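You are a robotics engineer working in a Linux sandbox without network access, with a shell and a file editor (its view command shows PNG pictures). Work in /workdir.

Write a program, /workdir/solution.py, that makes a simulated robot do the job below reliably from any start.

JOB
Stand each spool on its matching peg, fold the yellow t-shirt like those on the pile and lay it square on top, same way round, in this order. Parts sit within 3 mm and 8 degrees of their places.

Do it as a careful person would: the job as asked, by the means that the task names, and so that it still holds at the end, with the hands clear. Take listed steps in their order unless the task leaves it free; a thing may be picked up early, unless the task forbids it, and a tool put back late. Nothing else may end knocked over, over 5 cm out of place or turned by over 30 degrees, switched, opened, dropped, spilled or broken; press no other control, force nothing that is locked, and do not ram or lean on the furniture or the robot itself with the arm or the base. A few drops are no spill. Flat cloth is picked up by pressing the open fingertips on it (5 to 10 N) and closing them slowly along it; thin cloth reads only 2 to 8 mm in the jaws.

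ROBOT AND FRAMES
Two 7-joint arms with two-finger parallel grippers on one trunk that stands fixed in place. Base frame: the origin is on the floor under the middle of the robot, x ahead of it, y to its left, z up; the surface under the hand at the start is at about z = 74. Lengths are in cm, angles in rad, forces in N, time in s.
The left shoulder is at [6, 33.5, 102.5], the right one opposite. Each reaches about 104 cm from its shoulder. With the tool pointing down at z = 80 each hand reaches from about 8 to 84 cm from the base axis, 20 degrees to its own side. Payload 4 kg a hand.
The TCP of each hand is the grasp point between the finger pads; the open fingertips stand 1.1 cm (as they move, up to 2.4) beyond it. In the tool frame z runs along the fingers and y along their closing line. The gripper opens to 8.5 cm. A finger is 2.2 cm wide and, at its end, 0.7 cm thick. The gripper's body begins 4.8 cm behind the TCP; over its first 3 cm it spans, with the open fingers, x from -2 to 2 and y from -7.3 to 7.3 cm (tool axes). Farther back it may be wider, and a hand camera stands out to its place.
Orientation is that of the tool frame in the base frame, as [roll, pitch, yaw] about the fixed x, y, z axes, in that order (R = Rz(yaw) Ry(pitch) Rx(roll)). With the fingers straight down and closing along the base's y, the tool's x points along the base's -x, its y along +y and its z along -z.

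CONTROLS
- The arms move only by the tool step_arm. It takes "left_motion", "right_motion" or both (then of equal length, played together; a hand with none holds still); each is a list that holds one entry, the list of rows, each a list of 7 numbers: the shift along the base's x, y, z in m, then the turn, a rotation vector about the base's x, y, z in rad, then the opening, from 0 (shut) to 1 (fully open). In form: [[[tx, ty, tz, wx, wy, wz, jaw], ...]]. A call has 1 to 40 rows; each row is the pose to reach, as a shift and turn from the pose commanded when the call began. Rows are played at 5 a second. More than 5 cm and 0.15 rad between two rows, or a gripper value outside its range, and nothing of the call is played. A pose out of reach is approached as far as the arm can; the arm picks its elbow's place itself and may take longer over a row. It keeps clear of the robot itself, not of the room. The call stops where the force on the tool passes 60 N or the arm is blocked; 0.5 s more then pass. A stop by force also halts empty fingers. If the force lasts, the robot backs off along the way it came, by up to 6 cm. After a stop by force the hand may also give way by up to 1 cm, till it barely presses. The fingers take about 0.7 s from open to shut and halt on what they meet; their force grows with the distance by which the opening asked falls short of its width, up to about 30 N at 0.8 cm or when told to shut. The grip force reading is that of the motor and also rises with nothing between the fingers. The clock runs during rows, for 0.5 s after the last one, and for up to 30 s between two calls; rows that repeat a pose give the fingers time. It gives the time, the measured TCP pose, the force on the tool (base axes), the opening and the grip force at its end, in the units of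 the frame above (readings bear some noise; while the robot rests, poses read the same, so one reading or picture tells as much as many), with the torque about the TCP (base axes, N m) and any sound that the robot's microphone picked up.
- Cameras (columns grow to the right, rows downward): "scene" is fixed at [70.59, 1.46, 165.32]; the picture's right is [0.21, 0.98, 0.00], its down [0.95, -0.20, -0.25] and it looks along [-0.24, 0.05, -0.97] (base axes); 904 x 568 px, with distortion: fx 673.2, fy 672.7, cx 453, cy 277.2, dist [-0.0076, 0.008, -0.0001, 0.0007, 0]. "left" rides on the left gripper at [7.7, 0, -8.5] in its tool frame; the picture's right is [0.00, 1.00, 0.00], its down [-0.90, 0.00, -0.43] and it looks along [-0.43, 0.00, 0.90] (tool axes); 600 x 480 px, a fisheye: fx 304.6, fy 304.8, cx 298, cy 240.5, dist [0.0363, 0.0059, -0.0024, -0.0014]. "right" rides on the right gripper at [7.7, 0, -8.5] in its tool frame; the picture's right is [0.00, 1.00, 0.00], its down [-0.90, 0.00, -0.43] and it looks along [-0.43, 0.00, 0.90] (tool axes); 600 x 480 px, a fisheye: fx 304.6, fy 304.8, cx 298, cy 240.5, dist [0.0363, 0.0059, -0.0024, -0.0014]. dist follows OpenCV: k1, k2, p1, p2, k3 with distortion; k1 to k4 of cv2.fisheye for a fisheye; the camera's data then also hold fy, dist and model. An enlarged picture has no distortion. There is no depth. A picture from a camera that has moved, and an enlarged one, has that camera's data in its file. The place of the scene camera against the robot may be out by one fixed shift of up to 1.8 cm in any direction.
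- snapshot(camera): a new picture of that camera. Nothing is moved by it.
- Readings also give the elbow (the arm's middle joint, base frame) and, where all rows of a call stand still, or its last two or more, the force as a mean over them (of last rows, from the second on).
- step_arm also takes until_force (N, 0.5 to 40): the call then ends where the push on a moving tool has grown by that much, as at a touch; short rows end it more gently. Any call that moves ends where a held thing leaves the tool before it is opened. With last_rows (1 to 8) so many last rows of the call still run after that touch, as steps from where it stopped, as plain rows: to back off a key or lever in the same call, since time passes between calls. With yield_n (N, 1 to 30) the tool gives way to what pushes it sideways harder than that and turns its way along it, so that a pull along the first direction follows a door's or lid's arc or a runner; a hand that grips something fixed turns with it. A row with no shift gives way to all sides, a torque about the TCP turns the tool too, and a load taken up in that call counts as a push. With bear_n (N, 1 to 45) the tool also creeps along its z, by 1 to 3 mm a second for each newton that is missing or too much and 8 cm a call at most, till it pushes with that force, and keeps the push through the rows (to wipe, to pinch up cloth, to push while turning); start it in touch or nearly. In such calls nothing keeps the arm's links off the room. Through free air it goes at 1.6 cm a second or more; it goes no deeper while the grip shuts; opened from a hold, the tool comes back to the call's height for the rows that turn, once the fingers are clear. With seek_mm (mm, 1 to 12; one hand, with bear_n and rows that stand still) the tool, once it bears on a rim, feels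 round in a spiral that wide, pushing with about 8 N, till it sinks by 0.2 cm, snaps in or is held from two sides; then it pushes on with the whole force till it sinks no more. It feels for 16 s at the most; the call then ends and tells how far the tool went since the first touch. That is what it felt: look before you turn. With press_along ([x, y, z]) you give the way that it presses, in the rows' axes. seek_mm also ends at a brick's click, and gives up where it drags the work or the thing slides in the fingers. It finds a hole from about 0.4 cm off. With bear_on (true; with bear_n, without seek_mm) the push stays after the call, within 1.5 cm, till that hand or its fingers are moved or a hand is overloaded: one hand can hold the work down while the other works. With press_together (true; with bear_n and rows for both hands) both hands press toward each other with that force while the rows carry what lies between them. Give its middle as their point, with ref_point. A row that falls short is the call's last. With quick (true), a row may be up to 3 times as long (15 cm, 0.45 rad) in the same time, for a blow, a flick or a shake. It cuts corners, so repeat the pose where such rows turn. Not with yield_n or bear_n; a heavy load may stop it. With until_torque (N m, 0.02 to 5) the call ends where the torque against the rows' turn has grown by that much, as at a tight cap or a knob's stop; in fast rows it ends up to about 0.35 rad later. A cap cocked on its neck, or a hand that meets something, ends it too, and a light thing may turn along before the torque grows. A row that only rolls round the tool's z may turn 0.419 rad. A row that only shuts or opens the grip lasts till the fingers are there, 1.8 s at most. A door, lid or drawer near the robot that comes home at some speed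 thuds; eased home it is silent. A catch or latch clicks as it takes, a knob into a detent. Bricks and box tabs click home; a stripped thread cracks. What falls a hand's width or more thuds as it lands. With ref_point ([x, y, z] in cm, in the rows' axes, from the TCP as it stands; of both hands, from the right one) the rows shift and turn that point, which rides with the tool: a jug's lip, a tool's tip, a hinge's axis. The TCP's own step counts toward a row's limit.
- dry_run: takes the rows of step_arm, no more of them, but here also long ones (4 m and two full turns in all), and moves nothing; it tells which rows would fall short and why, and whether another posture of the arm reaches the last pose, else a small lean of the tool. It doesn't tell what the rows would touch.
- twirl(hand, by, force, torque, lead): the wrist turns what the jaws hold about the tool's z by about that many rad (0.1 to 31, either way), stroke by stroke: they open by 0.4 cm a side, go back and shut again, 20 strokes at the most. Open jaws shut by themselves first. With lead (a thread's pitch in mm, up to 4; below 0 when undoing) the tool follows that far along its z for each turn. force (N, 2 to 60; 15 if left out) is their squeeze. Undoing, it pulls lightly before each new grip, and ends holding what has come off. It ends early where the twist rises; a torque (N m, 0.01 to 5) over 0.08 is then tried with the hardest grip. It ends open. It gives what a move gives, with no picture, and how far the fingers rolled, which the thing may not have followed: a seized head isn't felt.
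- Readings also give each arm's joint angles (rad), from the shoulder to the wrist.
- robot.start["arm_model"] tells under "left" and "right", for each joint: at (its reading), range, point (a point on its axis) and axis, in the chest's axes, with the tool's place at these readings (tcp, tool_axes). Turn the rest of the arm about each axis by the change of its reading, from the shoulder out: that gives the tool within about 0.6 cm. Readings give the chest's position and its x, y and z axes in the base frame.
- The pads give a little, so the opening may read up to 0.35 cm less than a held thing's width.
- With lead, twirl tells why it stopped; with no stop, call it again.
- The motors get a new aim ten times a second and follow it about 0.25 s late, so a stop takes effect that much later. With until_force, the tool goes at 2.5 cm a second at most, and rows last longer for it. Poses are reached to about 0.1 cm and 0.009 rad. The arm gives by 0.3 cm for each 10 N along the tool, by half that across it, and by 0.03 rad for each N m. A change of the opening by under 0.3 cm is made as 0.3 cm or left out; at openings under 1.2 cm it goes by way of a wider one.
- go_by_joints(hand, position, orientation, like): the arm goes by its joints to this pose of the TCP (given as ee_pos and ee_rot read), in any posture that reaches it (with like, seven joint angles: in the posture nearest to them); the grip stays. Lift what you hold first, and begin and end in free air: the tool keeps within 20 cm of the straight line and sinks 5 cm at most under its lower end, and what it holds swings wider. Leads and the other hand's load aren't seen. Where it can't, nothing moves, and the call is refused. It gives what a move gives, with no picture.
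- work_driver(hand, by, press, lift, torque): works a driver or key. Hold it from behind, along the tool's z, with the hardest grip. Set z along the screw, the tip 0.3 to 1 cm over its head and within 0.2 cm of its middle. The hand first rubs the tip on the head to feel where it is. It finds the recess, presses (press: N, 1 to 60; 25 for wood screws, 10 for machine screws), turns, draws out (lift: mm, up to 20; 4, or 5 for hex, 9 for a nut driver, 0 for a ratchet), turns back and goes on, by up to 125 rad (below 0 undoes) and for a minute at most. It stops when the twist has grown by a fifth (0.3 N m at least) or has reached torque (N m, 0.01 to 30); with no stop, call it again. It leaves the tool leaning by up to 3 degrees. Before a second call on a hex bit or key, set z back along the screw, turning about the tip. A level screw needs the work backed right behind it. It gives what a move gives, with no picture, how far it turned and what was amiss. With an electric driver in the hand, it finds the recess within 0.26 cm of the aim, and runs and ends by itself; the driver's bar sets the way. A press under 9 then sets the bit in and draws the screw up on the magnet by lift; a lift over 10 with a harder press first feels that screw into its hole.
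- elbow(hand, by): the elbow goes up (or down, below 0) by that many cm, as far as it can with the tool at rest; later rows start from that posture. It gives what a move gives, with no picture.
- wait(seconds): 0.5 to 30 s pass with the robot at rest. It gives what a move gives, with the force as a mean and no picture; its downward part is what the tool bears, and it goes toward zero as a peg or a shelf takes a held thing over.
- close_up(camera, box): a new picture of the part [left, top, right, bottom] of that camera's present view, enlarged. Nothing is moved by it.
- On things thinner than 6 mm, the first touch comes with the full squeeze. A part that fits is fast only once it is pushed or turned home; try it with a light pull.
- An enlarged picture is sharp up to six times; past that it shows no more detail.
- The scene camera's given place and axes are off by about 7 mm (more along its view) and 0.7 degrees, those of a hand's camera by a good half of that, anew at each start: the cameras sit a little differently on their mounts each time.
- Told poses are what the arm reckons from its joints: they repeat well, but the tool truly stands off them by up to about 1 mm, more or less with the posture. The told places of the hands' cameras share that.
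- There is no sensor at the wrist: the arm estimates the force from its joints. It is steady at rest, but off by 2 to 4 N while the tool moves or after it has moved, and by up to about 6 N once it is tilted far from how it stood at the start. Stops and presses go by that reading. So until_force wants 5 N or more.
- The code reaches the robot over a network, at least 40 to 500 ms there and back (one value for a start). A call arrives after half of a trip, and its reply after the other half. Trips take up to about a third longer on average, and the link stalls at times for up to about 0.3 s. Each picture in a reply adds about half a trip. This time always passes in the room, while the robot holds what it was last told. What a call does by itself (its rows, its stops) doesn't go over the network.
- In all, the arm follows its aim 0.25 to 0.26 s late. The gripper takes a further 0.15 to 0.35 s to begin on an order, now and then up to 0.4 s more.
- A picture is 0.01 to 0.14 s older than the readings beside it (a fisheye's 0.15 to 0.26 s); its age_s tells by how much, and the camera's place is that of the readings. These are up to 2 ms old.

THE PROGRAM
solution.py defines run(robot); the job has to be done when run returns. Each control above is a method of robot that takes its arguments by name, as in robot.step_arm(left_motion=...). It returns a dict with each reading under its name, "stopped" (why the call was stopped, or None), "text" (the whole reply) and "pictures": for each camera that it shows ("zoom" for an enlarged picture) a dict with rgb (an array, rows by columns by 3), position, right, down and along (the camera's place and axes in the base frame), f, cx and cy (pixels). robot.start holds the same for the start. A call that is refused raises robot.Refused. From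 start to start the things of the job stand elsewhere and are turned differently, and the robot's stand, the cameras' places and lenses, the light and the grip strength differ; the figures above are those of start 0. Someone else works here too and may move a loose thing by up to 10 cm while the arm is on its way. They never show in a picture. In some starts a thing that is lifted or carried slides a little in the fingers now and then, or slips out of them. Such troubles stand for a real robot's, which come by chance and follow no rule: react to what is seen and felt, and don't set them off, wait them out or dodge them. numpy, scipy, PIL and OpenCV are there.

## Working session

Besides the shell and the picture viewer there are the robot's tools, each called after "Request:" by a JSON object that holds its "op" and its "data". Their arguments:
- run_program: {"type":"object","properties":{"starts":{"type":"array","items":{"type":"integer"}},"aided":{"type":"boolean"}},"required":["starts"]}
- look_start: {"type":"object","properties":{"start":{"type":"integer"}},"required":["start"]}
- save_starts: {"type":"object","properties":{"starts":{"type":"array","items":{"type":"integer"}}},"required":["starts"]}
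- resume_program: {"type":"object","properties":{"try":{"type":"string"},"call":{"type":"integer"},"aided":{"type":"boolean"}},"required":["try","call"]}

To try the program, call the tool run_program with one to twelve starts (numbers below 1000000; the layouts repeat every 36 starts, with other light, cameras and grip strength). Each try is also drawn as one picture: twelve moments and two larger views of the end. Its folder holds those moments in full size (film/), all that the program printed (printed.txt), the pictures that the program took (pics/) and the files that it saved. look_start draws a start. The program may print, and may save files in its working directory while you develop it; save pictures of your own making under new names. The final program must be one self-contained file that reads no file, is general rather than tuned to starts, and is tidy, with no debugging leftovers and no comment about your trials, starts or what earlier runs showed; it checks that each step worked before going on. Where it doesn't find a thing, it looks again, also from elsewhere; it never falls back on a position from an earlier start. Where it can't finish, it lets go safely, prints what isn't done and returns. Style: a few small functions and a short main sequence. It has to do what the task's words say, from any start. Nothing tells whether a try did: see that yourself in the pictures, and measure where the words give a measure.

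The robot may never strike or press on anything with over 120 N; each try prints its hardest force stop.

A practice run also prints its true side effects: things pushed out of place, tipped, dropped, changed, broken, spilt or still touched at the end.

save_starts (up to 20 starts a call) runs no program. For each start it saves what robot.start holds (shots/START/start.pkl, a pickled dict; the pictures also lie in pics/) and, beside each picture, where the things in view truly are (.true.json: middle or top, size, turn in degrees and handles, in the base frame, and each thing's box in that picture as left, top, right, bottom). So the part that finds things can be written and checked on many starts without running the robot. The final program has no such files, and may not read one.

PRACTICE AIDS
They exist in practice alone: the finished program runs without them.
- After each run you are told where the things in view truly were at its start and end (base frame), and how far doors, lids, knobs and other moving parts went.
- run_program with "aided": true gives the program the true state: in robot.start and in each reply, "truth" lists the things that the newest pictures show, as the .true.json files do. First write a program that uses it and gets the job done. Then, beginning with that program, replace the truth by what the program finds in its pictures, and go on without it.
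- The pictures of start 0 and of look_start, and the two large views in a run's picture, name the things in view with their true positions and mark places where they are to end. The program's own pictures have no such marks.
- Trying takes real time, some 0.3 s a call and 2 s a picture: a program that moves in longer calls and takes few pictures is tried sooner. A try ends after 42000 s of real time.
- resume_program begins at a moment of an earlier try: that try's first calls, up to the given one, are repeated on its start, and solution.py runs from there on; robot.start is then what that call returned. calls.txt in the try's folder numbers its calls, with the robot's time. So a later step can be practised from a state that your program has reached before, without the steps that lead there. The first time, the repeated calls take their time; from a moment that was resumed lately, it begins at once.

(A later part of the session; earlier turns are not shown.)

Request:
{"op": "run_program", "data": {"starts": [0,2,15,33], "aided": true}}

```text
start 0: the program ran to its end; ended at 61 s after 41 calls; force stops 0; side effects: none; picture: runs/012_start0/film.png
truly, at the start (base frame, cm): red spool middle [53.3, 16.1, 76.0], turned 106.0 degrees; white spool middle [67.8, 3.0, 76.0], turned -94.0 degrees; blue spool middle [76.2, 17.1, 76.0], turned -178.0 degrees; orange spool middle [67.3, 8.1, 76.0], turned -53.0 degrees; green spool middle [58.4, 5.4, 76.0], turned -78.0 degrees; yellow t-shirt middle [72.5, -15.0, 74.2], its own corners (two of the hem, then the upper outer ends) [[52.0, -30.0, 74.2], [52.0, 0.1, 74.3], [82.6, 8.1, 74.3], [82.6, -38.0, 74.3]], the middle of its top edge [90.5, -15.0, 74.2], 100% lying open; spool holder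 middle [69.0, 24.5, 76.3], turned 0.0 degrees
truly, at the end (base frame, cm): red spool middle [53.3, 16.1, 76.0], turned 106.0 degrees; white spool middle [67.8, 2.8, 76.0], turned -95.0 degrees; blue spool middle [76.2, 17.1, 76.0], turned -178.0 degrees; orange spool middle [73.6, 24.5, 77.6], turned -47.0 degrees; green spool middle [78.2, 24.6, 77.6], turned -77.0 degrees; yellow t-shirt middle [72.5, -15.0, 74.2], its own corners (two of the hem, then the upper outer ends) [[52.0, -30.0, 74.2], [52.0, 0.1, 74.3], [82.6, 8.1, 74.3], [82.6, -38.0, 74.3]], the middle of its top edge [90.5, -15.0, 74.2], 100% lying open; spool holder middle [69.0, 24.5, 76.3], turned 0.0 degrees
tilt': 0, 'foot_top_z': [80.3, 84.3]}]
  [ 25.6] n3 4s   | l [78.69, 24.5, 80.2, 3.14, 0.2, 0.0, 0.0] e[-0.01, 0.01, 0.1] F-0.4 w2.92 g30
  [ 28.5] n10 8s NOT-ARRIVED stopped in row 10 (left hand): the force on the tool changed by as much as was asked; the commanded pose now lies on the row's line, as far along as the tool got | l [78.69, 24.5, 75.6, 3.14, 0.2, 0.0, 0.0] e[0.01, 0.05, 0.92] F0.2 w2.92 g30
clock: 28.5
left_ee_pos: [78.23, 24.56, 78.82]
left_ee_rot: [3.138, -0.199, 0.002]
left_force: [-1.9, -0.2, 0.2]
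left_torque: [0.0, -0.19, -0.05]
left_gripper_width: 2.92
left_grasp_force: 29.7
left_j
  [ 29.8] n1 4s   | l [78.69, 24.55, 76.52, 3.14, 0.2, 0.0, 4.4] e[0.01, 0.0, 0.0] F-0.3 w4.39 g0
  [ 30.9] n2 2s   | l [78.69, 24.55, 82.0, 3.14, 0.2, 0.0, 4.4] e[-0.04, -0.02, -0.05] F-0.7 w4.39 g0
  [ 33.9] n7 5s   | l [67.79, 8.1, 81.0, 3.14, 0.2, 0.0, 4.6] e[-0.01, -0.04, 0.01] F-0.9 w4.72 g0
  [ 35.7] n4 3s   | l [67.79, 8.1, 74.9, 3.14, 0.2, 0.0, 4.6] e[0.02, -0.07, 0.1] F0.6 w4.72 g0
  [ 37.7] n1 6s   | l [67.79, 8.1, 74.9, 3.14, 0.2, 0.0, 0.0] e[0.01, -0.05, 0.03] F0.5 w3.01 g30
  [ 40.5] n8 8s   | l [69.09, 24.5, 81.2, 3.14, 0.2, 0.0, 0.0] e[-0.02, 0.01, 0.01] F-0.8 w2.95 g30
[{'name': 'orange spool', 'centre': [68.6, 24.5, 82.3], 'size': [3.0, 2.9, 4.0], 'yaw': -47.0, 'tilt': 1, 'foot_top_z': [80.3, 84.3]}]
  [ 42.6] n3 5s   | l [74.09, 24.5, 80.2, 3.14, 0.2, 0.0, 0.0] e[0.02, -0.04, 0.04] F-0.5 w2.95 g30
  [ 45.5] n10 9s NOT-ARRIVED stopped in row 10 (left hand): the force on the tool changed by as much as was asked; the commanded pose now lies on the row's line, as far along as the tool got | l [74.09, 24.5, 75.6, 3.14, 0.2, 0.0, 0.0] e[0.04, -0.03, 0.91] F-0.9 w2.95 g30
clock: 45.5
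left_ee_pos: [73.67, 24.46, 78.81]
left_ee_rot: [-3.138, -0.197, -0.003]
left_force: [-1.4, -1.9, -0.9]
left_torque: [0.33, -0.24, 0.13]
left_gripper_width: 2.95
left_grasp_force: 29.8
lef
  [ 47.0] n1 3s   | l [74.13, 24.47, 76.51, 3.14, 0.2, -0.0, 4.4] e[0.0, 0.0, -0.01] F-1.3 w4.48 g0
  [ 48.1] n2 3s   | l [74.13, 24.47, 82.0, 3.14, 0.2, -0.0, 4.4] e[-0.02, 0.04, 0.07] F-2.2 w4.48 g0
  [ 52.1] n14 7s   | l [50.0, 45.0, 100.0, 3.14, 0.35, 0.0, 8.5] e[-0.05, -0.04, -0.07] F-0.1 w8.51 g0 | r [60.0, 2.0, 100.0, -3.14, 0.4, 0.0, 8.5] e[-0.02, -0.03, -0.01] F0.5 w8.51 g0
  [ 56.2] n15 7s   | r [60.0, -4.0, 100.0, -1.57, 0.5, 0.0, 8.5] e[-0.09, -0.06, 0.04] F-0.9 w8.51 g0
  [ 60.4] n16 6s   | r [62.0, 2.0, 100.0, 0.0, -0.3, 0.0, 8.5] e[-0.04, -0.06, 0.04] F-0.3 w8.51 g0

start 2: the program ran to its end; ended at 53 s after 41 calls; force stops 0; side effects: none; picture: runs/012_start2/film.png
truly, at the start (base frame, cm): red spool middle [68.1, 2.6, 76.0], turned -125.0 degrees; white spool middle [60.1, 3.6, 76.0], turned -57.0 degrees; blue spool middle [59.8, 10.1, 76.0], turned -97.0 degrees; orange spool middle [48.1, 1.5, 76.0], turned -164.0 degrees; green spool middle [85.7, 3.0, 76.0], turned 117.0 degrees; yellow t-shirt middle [67.5, -20.0, 74.2], its own corners (two of the hem, then the upper outer ends) [[47.0, -35.0, 74.2], [47.0, -4.9, 74.3], [77.6, 3.1, 74.3], [77.6, -43.0, 74.3]], the middle of its top edge [85.5, -20.0, 74.2], 100% lying open; spool holder middle [64.0, 19.5, 76.3], turned 0.0 degrees
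truly, at the end (base frame, cm): red spool middle [68.1, 2.6, 76.0], turned -125.0 degrees; white spool middle [60.1, 3.6, 76.0], turned -57.0 degrees; blue spool middle [59.8, 10.1, 76.0], turned -97.0 degrees; orange spool middle [68.7, 19.5, 77.6], turned -164.0 degrees; green spool middle [73.3, 19.4, 77.6], turned 116.0 degrees; yellow t-shirt middle [67.5, -20.0, 74.2], its own corners (two of the hem, then the upper outer ends) [[47.0, -35.0, 74.2], [47.0, -4.9, 74.3], [77.6, 3.1, 74.3], [77.6, -43.0, 74.3]], the middle of its top edge [85.5, -20.0, 74.2], 100% lying open; spool holder middle [64.1, 19.5, 76.3], turned 0.0 degrees
': 1, 'foot_top_z': [80.3, 84.3]}]
  [ 22.7] n3 3s   | l [74.55, 19.5, 80.2, 3.14, 0.51, 0.0, 0.0] e[0.01, -0.04, -0.01] F0.7 w2.91 g29
  [ 25.4] n10 8s NOT-ARRIVED stopped in row 10 (left hand): the force on the tool changed by as much as was asked; the commanded pose now lies on the row's line, as far along as the tool got | l [74.55, 19.5, 75.6, 3.14, 0.51, 0.0, 0.0] e[0.05, 0.0, 0.94] F0.4 w2.91 g30
clock: 25.4
left_ee_pos: [73.45, 19.5, 78.59]
left_ee_rot: [-3.14, -0.513, 0.0]
left_force: [0.8, -0.8, 0.4]
left_torque: [-0.02, 0.24, 0.1]
left_gripper_width: 2.91
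left_grasp_force: 29.9
left_joint 
  [ 26.6] n1 4s   | l [74.6, 19.5, 76.54, 3.14, 0.51, -0.0, 4.4] e[-0.03, 0.02, -0.02] F0.2 w4.40 g0
  [ 27.6] n2 2s   | l [74.6, 19.5, 82.0, 3.14, 0.51, -0.0, 4.4] e[-0.13, 0.02, -0.01] F-0.9 w4.40 g0
  [ 30.2] n10 5s   | l [48.59, 1.5, 81.0, 3.14, 0.2, 0.0, 4.6] e[-0.07, -0.01, -0.01] F0.0 w4.67 g0
  [ 31.7] n4 2s   | l [48.59, 1.5, 74.9, 3.14, 0.2, 0.0, 4.6] e[-0.03, -0.0, -0.06] F0.1 w4.67 g0
  [ 33.1] n1 4s   | l [48.59, 1.5, 74.9, 3.14, 0.2, 0.0, 0.0] e[-0.09, -0.03, 0.03] F-0.1 w3.01 g30
  [ 35.5] n9 6s   | l [64.09, 19.5, 81.2, 3.14, 0.2, 0.0, 0.0] e[-0.11, 0.07, -0.03] F0.0 w3.01 g30
[{'name': 'orange spool', 'centre': [63.6, 19.5, 82.2], 'size': [3.0, 2.9, 4.0], 'yaw': -164.0, 'tilt': 0, 'foot_top_z': [80.2, 84.3]}]
  [ 36.9] n3 4s   | l [69.09, 19.5, 80.2, 3.14, 0.2, 0.0, 0.0] e[-0.0, -0.01, 0.04] F1.5 w3.01 g30
  [ 39.6] n10 11s NOT-ARRIVED stopped in row 10 (left hand): the force on the tool changed by as much as was asked; the commanded pose now lies on the row's line, as far along as the tool got | l [69.09, 19.5, 75.6, 3.14, 0.2, 0.0, 0.0] e[-0.0, -0.02, 0.92] F1.4 w3.01 g29
clock: 39.6
left_ee_pos: [68.62, 19.49, 78.82]
left_ee_rot: [3.138, -0.199, 0.002]
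left_force: [-0.1, -1.1, 1.4]
left_torque: [0.3, 0.07, 0.03]
left_gripper_width: 3.01
left_grasp_force: 29.1
left_joi
  [ 40.8] n1 3s   | l [69.08, 19.48, 76.52, 3.14, 0.2, 0.0, 4.4] e[-0.01, 0.0, -0.01] F0.6 w4.40 g0
  [ 41.8] n2 2s   | l [69.08, 19.48, 82.0, 3.14, 0.2, 0.0, 4.4] e[-0.07, 0.03, -0.04] F-1.4 w4.40 g0
  [ 45.4] n14 6s   | l [50.0, 45.0, 100.0, 3.14, 0.35, 0.0, 8.5] e[-0.07, 0.0, -0.06] F-0.4 w8.51 g0 | r [60.0, 2.0, 100.0, -3.14, 0.4, 0.0, 8.5] e[-0.0, -0.01, -0.0] F1.0 w8.51 g0
  [ 49.0] n15 6s   | r [60.0, -4.0, 100.0, -1.57, 0.5, 0.0, 8.5] e[0.01, -0.11, -0.01] F0.2 w8.51 g0
  [ 52.9] n16 6s   | r [62.0, 2.0, 100.0, 0.0, -0.3, 0.0, 8.5] e[-0.03, -0.05, 0.02] F-0.3 w8.51 g0

start 15: the program ran to its end; ended at 58 s after 41 calls; force stops 0; side effects: none; picture: runs/012_start15/film.png
truly, at the start (base frame, cm): red spool middle [61.1, -9.2, 76.0], turned -167.0 degrees; white spool middle [69.3, 0.3, 76.0], turned 157.0 degrees; blue spool middle [46.9, 4.3, 76.0], turned -39.0 degrees; orange spool middle [49.3, -9.5, 76.0], turned 2.0 degrees; green spool middle [61.2, -3.0, 76.0], turned -85.0 degrees; yellow t-shirt middle [67.5, -30.0, 74.2], its own corners (two of the hem, then the upper outer ends) [[47.0, -45.0, 74.2], [47.0, -14.9, 74.3], [77.6, -6.9, 74.3], [77.6, -53.0, 74.3]], the middle of its top edge [85.5, -30.0, 74.2], 100% lying open; spool holder middle [64.0, 9.5, 76.3], turned 0.0 degrees
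truly, at the end (base frame, cm): red spool middle [61.1, -9.2, 76.0], turned -167.0 degrees; white spool middle [69.3, 0.3, 76.0], turned 157.0 degrees; blue spool middle [46.9, 4.3, 76.0], turned -39.0 degrees; orange spool middle [68.6, 9.5, 77.6], turned 1.0 degrees; green spool middle [73.2, 9.5, 77.6], turned -85.0 degrees; yellow t-shirt middle [67.5, -30.0, 74.2], its own corners (two of the hem, then the upper outer ends) [[47.0, -45.0, 74.2], [47.0, -14.9, 74.3], [77.6, -6.9, 74.3], [77.6, -53.0, 74.3]], the middle of its top edge [85.5, -30.0, 74.2], 100% lying open; spool holder middle [64.0, 9.5, 76.3], turned 0.0 degrees
-85.0, 'tilt': 0, 'foot_top_z': [80.2, 84.2]}]
  [ 23.9] n3 4s   | l [73.69, 9.5, 80.2, 3.14, 0.2, 0.0, 0.0] e[-0.03, -0.0, -0.04] F-0.7 w2.99 g28
  [ 26.7] n10 8s NOT-ARRIVED stopped in row 10 (left hand): the force on the tool changed by as much as was asked; the commanded pose now lies on the row's line, as far along as the tool got | l [73.69, 9.5, 75.6, 3.14, 0.2, 0.0, 0.0] e[0.03, -0.02, 0.92] F1.7 w2.99 g27
clock: 26.7
left_ee_pos: [73.25, 9.47, 78.82]
left_ee_rot: [-3.138, -0.201, 0.002]
left_force: [-0.4, 0.4, 1.7]
left_torque: [-0.19, -0.03, 0.27]
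left_gripper_width: 2.99
left_grasp_force: 27.2
left_j
  [ 28.0] n1 4s   | l [73.72, 9.48, 76.52, 3.14, 0.2, -0.0, 4.4] e[0.0, 0.0, 0.0] F1.4 w4.37 g0
  [ 29.0] n2 2s   | l [73.72, 9.48, 82.0, 3.14, 0.2, -0.0, 4.4] e[-0.05, -0.01, -0.03] F-1.9 w4.37 g0
  [ 32.0] n10 5s   | l [49.79, -9.5, 81.0, 3.14, 0.2, 0.0, 4.6] e[-0.09, 0.01, 0.06] F-2.8 w4.67 g0
  [ 33.8] n4 3s   | l [49.79, -9.5, 74.9, 3.14, 0.2, 0.0, 4.6] e[-0.06, 0.03, -0.06] F-0.8 w4.67 g0
  [ 35.8] n1 5s   | l [49.79, -9.5, 74.9, 3.14, 0.2, 0.0, 0.0] e[-0.04, 0.03, -0.03] F-0.6 w2.88 g28
  [ 38.5] n9 7s   | l [64.09, 9.5, 81.2, 3.14, 0.2, 0.0, 0.0] e[-0.05, 0.0, -0.01] F-0.3 w2.88 g28
[{'name': 'orange spool', 'centre': [63.6, 9.5, 82.3], 'size': [3.0, 2.9, 4.0], 'yaw': 2.0, 'tilt': 0, 'foot_top_z': [80.3, 84.3]}]
  [ 40.4] n3 5s   | l [69.09, 9.5, 80.2, 3.14, 0.2, 0.0, 0.0] e[0.01, 0.04, -0.03] F-1.0 w2.88 g28
  [ 43.1] n10 11s NOT-ARRIVED stopped in row 10 (left hand): the force on the tool changed by as much as was asked; the commanded pose now lies on the row's line, as far along as the tool got | l [69.09, 9.5, 75.6, 3.14, 0.2, 0.0, 0.0] e[0.01, -0.02, 0.91] F0.9 w2.88 g28
clock: 43.1
left_ee_pos: [68.63, 9.49, 78.81]
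left_ee_rot: [3.138, -0.201, 0.002]
left_force: [-0.9, -0.9, 0.9]
left_torque: [0.03, -0.32, 0.38]
left_gripper_width: 2.88
left_grasp_force: 28.4
left_jo
  [ 44.4] n1 3s   | l [69.1, 9.48, 76.51, 3.14, 0.2, 0.0, 4.4] e[-0.01, 0.01, -0.01] F-0.1 w4.37 g0
  [ 45.5] n2 2s   | l [69.1, 9.48, 82.0, 3.14, 0.2, 0.0, 4.4] e[-0.07, 0.07, 0.06] F-1.5 w4.37 g0
  [ 49.8] n16 6s   | l [50.0, 45.0, 100.0, 3.14, 0.35, 0.0, 8.5] e[-0.08, -0.01, 0.01] F0.2 w8.51 g0 | r [60.0, 2.0, 100.0, -3.14, 0.4, 0.0, 8.5] e[0.0, 0.01, 0.03] F-0.5 w8.51 g0
  [ 53.8] n15 6s   | r [60.0, -4.0, 100.0, -1.57, 0.5, 0.0, 8.5] e[-0.02, -0.07, 0.08] F0.1 w8.51 g0
  [ 57.9] n16 6s   | r [62.0, 2.0, 100.0, 0.0, -0.3, 0.0, 8.5] e[-0.05, -0.04, 0.06] F-1.0 w8.51 g0

start 33: the program ran to its end; ended at 59 s after 41 calls; force stops 0; side effects: none; picture: runs/012_start33/film.png
truly, at the start (base frame, cm): red spool middle [70.5, 7.6, 76.0], turned -43.0 degrees; white spool middle [60.4, 9.4, 76.0], turned -3.0 degrees; blue spool middle [55.8, 21.7, 76.0], turned -106.0 degrees; orange spool middle [53.8, 8.3, 76.0], turned -97.0 degrees; green spool middle [73.0, 16.3, 76.0], turned -74.0 degrees; yellow t-shirt middle [72.5, -10.0, 74.2], its own corners (two of the hem, then the upper outer ends) [[52.0, -25.1, 74.2], [52.0, 5.1, 74.3], [82.6, 13.0, 74.3], [82.6, -33.0, 74.3]], the middle of its top edge [90.5, -10.0, 74.2], 100% lying open; spool holder middle [69.0, 29.5, 76.3], turned 0.0 degrees
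truly, at the end (base frame, cm): red spool middle [70.5, 7.6, 76.0], turned -43.0 degrees; white spool middle [60.4, 9.4, 76.0], turned -3.0 degrees; blue spool middle [55.8, 21.7, 76.0], turned -106.0 degrees; orange spool middle [73.6, 29.5, 77.6], turned -97.0 degrees; green spool middle [78.3, 29.5, 77.6], turned -73.0 degrees; yellow t-shirt middle [72.5, -10.0, 74.2], its own corners (two of the hem, then the upper outer ends) [[52.0, -25.1, 74.2], [52.0, 5.1, 74.3], [82.6, 13.0, 74.3], [82.6, -33.0, 74.3]], the middle of its top edge [90.5, -10.0, 74.2], 100% lying open; spool holder middle [69.0, 29.5, 76.3], turned 0.0 degrees
.0, 'tilt': 0, 'foot_top_z': [80.3, 84.3]}]
  [ 24.8] n3 5s   | l [78.69, 29.5, 80.2, 3.14, 0.2, 0.0, 0.0] e[0.01, -0.0, 0.07] F0.9 w2.88 g35
  [ 27.6] n10 11s NOT-ARRIVED stopped in row 10 (left hand): the force on the tool changed by as much as was asked; the commanded pose now lies on the row's line, as far along as the tool got | l [78.69, 29.5, 75.6, 3.14, 0.2, 0.0, 0.0] e[0.04, -0.0, 0.88] F2.6 w2.88 g34
clock: 27.6
left_ee_pos: [78.26, 29.5, 78.78]
left_ee_rot: [3.14, -0.199, 0.002]
left_force: [0.5, -1.3, 2.6]
left_torque: [0.2, 0.2, 0.14]
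left_gripper_width: 2.88
left_grasp_force: 34.3
left_joint a
  [ 28.8] n1 3s   | l [78.72, 29.5, 76.48, 3.14, 0.2, 0.0, 4.4] e[0.0, -0.01, -0.01] F2.2 w4.37 g0
  [ 29.9] n2 3s   | l [78.72, 29.5, 82.0, 3.14, 0.2, 0.0, 4.4] e[-0.07, 0.04, 0.04] F0.5 w4.37 g0
  [ 33.0] n11 6s   | l [54.29, 8.3, 81.0, 3.14, 0.2, 0.0, 4.6] e[-0.02, -0.04, 0.04] F-1.6 w4.68 g0
  [ 34.8] n4 2s   | l [54.29, 8.3, 74.9, 3.14, 0.2, 0.0, 4.6] e[-0.02, 0.02, -0.03] F-0.1 w4.68 g0
  [ 36.6] n1 4s   | l [54.29, 8.3, 74.9, 3.14, 0.2, 0.0, 0.0] e[-0.06, -0.0, -0.03] F-0.1 w2.97 g34
  [ 39.7] n10 9s   | l [69.09, 29.5, 81.2, 3.14, 0.2, 0.0, 0.0] e[-0.03, 0.02, -0.0] F0.0 w2.97 g35
[{'name': 'orange spool', 'centre': [68.6, 29.5, 82.4], 'size': [3.0, 2.9, 4.0], 'yaw': -97.0, 'tilt': 0, 'foot_top_z': [80.4, 84.4]}]
  [ 41.5] n3 4s   | l [74.09, 29.5, 80.2, 3.14, 0.2, 0.0, 0.0] e[-0.02, -0.01, -0.05] F0.6 w2.97 g35
  [ 44.4] n10 10s NOT-ARRIVED stopped in row 10 (left hand): the force on the tool changed by as much as was asked; the commanded pose now lies on the row's line, as far along as the tool got | l [74.09, 29.5, 75.6, 3.14, 0.2, 0.0, 0.0] e[-0.06, 0.01, 0.84] F-0.6 w2.97 g35
clock: 44.4
left_ee_pos: [73.56, 29.51, 78.74]
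left_ee_rot: [3.14, -0.201, 0.003]
left_force: [1.9, 1.3, -0.6]
left_torque: [-0.1, 0.26, 0.15]
left_gripper_width: 2.97
left_grasp_force: 35.3
left_join
  [ 45.9] n1 4s   | l [74.03, 29.51, 76.44, 3.14, 0.2, 0.0, 4.4] e[0.0, 0.0, -0.01] F-0.8 w4.45 g0
  [ 47.0] n2 2s   | l [74.03, 29.51, 82.0, 3.14, 0.2, 0.0, 4.4] e[0.02, -0.03, 0.05] F-1.5 w4.45 g0
  [ 50.8] n13 7s   | l [50.0, 45.0, 100.0, 3.14, 0.35, 0.0, 8.5] e[0.04, -0.06, -0.03] F0.1 w8.51 g0 | r [60.0, 2.0, 100.0, -3.14, 0.4, 0.0, 8.5] e[0.0, 0.0, -0.03] F1.3 w8.51 g0
  [ 54.8] n15 6s   | r [60.0, -4.0, 100.0, -1.57, 0.5, 0.0, 8.5] e[-0.05, -0.04, 0.01] F1.0 w8.51 g0
  [ 58.9] n16 7s   | r [62.0, 2.0, 100.0, 0.0, -0.3, 0.0, 8.5] e[-0.05, -0.02, 0.08] F0.5 w8.51 g0
```

```bash
cd /workdir && ls && ls dev src runs && cat src/a_motion.py && cat src/z_debug.py
```

```text
dev
pics
runs
shots
solution.py
src
start0
dev:
base.py
cam.py
cat.py
data.py
last.sh
o.jpg
o2.jpg
sheet.py
sheet_left0.jpg
sheet_left1.jpg
sheet_left2.jpg
sheet_right0.jpg
sheet_right1.jpg
sheet_right2.jpg
sheet_scene0.jpg
sheet_scene1.jpg
sheet_scene2.jpg

runs:
002_start1
004_start7
005_start7
006_start7
007_start7
008_start7
009_start7
010_start7
011_start7
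012_start0
012_start15
012_start2
012_start33

src:
a_motion.py
z_debug.py
"""Stand the spools on their pegs, fold the yellow t-shirt and lay it on the pile.

Lengths are in cm, angles in rad, all in the base frame.
"""
import cv2
import numpy as np
from scipy.optimize import least_squares, linear_sum_assignment
from scipy.spatial.transform import Rotation

TABLE = 74.0
HANDS = ("left", "right")
SIDE = {"left": 1, "right": -1}
SHOULDER = {hand: np.array([6.0, 33.5 * side, 102.5]) for hand, side in SIDE.items()}
WRIST_REACH = 71.0      # shoulder to wrist, with the elbow still a little bent
WRIST_TO_TIP = 33.4
TCP_TO_TIP = 2.35       # with the fingers nearly shut
OPEN = 8.5

# A hand pose is [x, y, z, yaw, lean, tilt, opening]; x, y, z lie between the fingertips.
# At yaw 0 the camera is on the robot's side of the hand and the jaws close along y.
# Lean swings the fingers toward the camera's side, tilt swings them along the closing line.
YAW, LEAN, TILT, WIDTH = 3, 4, 5, 6


class Failure(Exception):
    """A step can't be finished."""


# ---------------------------------------------------------------- motion

def pose(point, z, yaw, lean=0.0, tilt=0.0, width=OPEN):
    return np.array([point[0], point[1], z, yaw, lean, tilt, width], float)


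def moved(p, by=(0.0, 0.0), up=0.0, **new):
    """A copy of a pose, shifted, and with any of z, yaw, lean, tilt and width replaced."""
    q = np.array(p, float)
    q[:3] += [by[0], by[1], up]
    for name, value in new.items():
        q[{"z": 2, "yaw": YAW, "lean": LEAN, "tilt": TILT, "width": WIDTH}[name]] = value
    return q


def heading(angle):
    return np.array([np.cos(angle), np.sin(angle)])


def rotation(p):
    return Rotation.from_euler("ZYX", [p[YAW] + np.pi, -p[LEAN], np.pi - p[TILT]])


def tcp(p):
    return p[:3] - TCP_TO_TIP * rotation(p).apply([0, 0, 1])


def reachable(hand, poses):
    wrists = [p[:3] - WRIST_TO_TIP * rotation(p).apply([0, 0, 1]) for p in poses]
    return all(np.linalg.norm(w - SHOULDER[hand]) < WRIST_REACH for w in wrists)


def least_angle(hand, poses, name, first, last):
    """The lean or tilt nearest to first, on the way to last, at which all poses are in reach."""
    for angle in np.linspace(first, last, 25):
        if reachable(hand, [moved(p, **{name: angle}) for p in poses]):
            break
    return angle


class Arms:
    """Moves the hands through poses and keeps track of where they were told to be."""

    def __init__(self, robot):
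        self.robot = robot
        self.reading = robot.start
        self.aim = {}
        for hand in HANDS:
            gripping = self.reading[f"{hand}_grasp_force"] > 2
            self.aim[hand] = self.measured(hand, 0.0 if gripping else self.width(hand))

    def width(self, hand):
        return self.reading[f"{hand}_gripper_width"]

    def push(self, hand):
        return self.reading[f"{hand}_force"][2]

    def measured(self, hand, width=0.0):
        turn = Rotation.from_euler("xyz", self.reading[f"{hand}_ee_rot"])
        yaw, pitch, roll = turn.as_euler("ZYX")
        middle = 2.6 * SIDE[hand]       # of the range that the wrist can turn through
        yaw = (yaw - middle) % (2 * np.pi) - np.pi + middle
        tip = self.reading[f"{hand}_ee_pos"] + TCP_TO_TIP * turn.apply([0, 0, 1])
        return pose(tip, tip[2], yaw, -pitch, (-roll) % (2 * np.pi) - np.pi, width)

    def play(self, paths, pressing=False, **options):
        """Plays one pose a row; tells whether the hands came to the last ones."""
        count = max(len(path) for path in paths.values())
        paths = {hand: path + path[-1:] * (count - len(path)) for hand, path in paths.items()}
        for first in range(0, count, 40):
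            parts = {hand: path[first:first + 40] for hand, path in paths.items()}
            rows = {f"{hand}_motion": [[self.row(hand, p) for p in part]] for hand, part in parts.items()}
            self.reading = self.robot.step_arm(**rows, **options)
            arrived = [self.settle(hand, part[-1], pressing) for hand, part in parts.items()]
            if not all(arrived):
                return False
        return True

    def row(self, hand, p):
        shift = (tcp(p) - tcp(self.aim[hand])) / 100
        turn = (rotation(p) * rotation(self.aim[hand]).inv()).as_rotvec()
        return [float(value) for value in (*shift, *turn, np.clip(p[WIDTH] / OPEN, 0, 1))]

    def settle(self, hand, goal, pressing):
        actual = self.measured(hand, goal[WIDTH])
        miss = np.linalg.norm(actual[:3] - goal[:3]) + 10 * np.linalg.norm(actual[3:6] - goal[3:6])
        stopped = bool(self.reading["stopped"])
        self.aim[hand] = actual if stopped or miss > (1.5 if pressing else 0.35) else goal
        return not stopped and miss < 1.5

    def go(self, ways, step=4.0, **options):
        """Moves the hands together, in straight lines through their lists of poses."""
        paths = {hand: [self.aim[hand]] for hand in ways}
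        for goals in zip(*ways.values()):
            gaps = [goal - path[-1] for goal, path in zip(goals, paths.values())]
            count = max(max(np.linalg.norm(gap[:3]) / step, np.linalg.norm(gap[3:6]) / 0.13) for gap in gaps)
            count = max(1, int(np.ceil(count)))
            for gap, path in zip(gaps, paths.values()):
                path += [path[-1] + gap * (k + 1) / count for k in range(count)]
        return self.play({hand: path[1:] for hand, path in paths.items()}, **options)

    def travel(self, goals, height):
        """Rises to a safe height, crosses over and comes to rest at the goals."""
        for _ in range(3):
            ways = {}
            for hand, goal in goals.items():
                start = self.aim[hand]
                ways[hand] = [moved(start, z=max(start[2], height)), moved(goal, z=max(goal[2], height)), goal]
            if self.go(ways):
                return True
            if self.reading["stopped"]:
                height += 3
        return False


import time as _time
_play = Arms.play
def _logged(self, paths, pressing=False, **options):
    t = _time.time()
    ok = _play(self, paths, pressing, **options)
    print("  [%5.1f] n%d %.0fs %s %s" % (self.reading["clock"], max(map(len, paths.values())), _time.time() - t, "" if ok else "NOT-ARRIVED", self.reading["stopped"] or ""),
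          *["| %s %s e%s F%.1f w%.2f g%.0f" % (h[0], np.round(p[-1], 2).tolist(), np.round(self.measured(h)[:3] - p[-1][:3], 2).tolist(), self.push(h), self.width(h), self.reading[h + "_grasp_force"]) for h, p in paths.items()], flush=True)
    return ok
Arms.play = _logged
def truth(arms):
    return {t["name"]: t for t in arms.reading.get("truth", [])}
```

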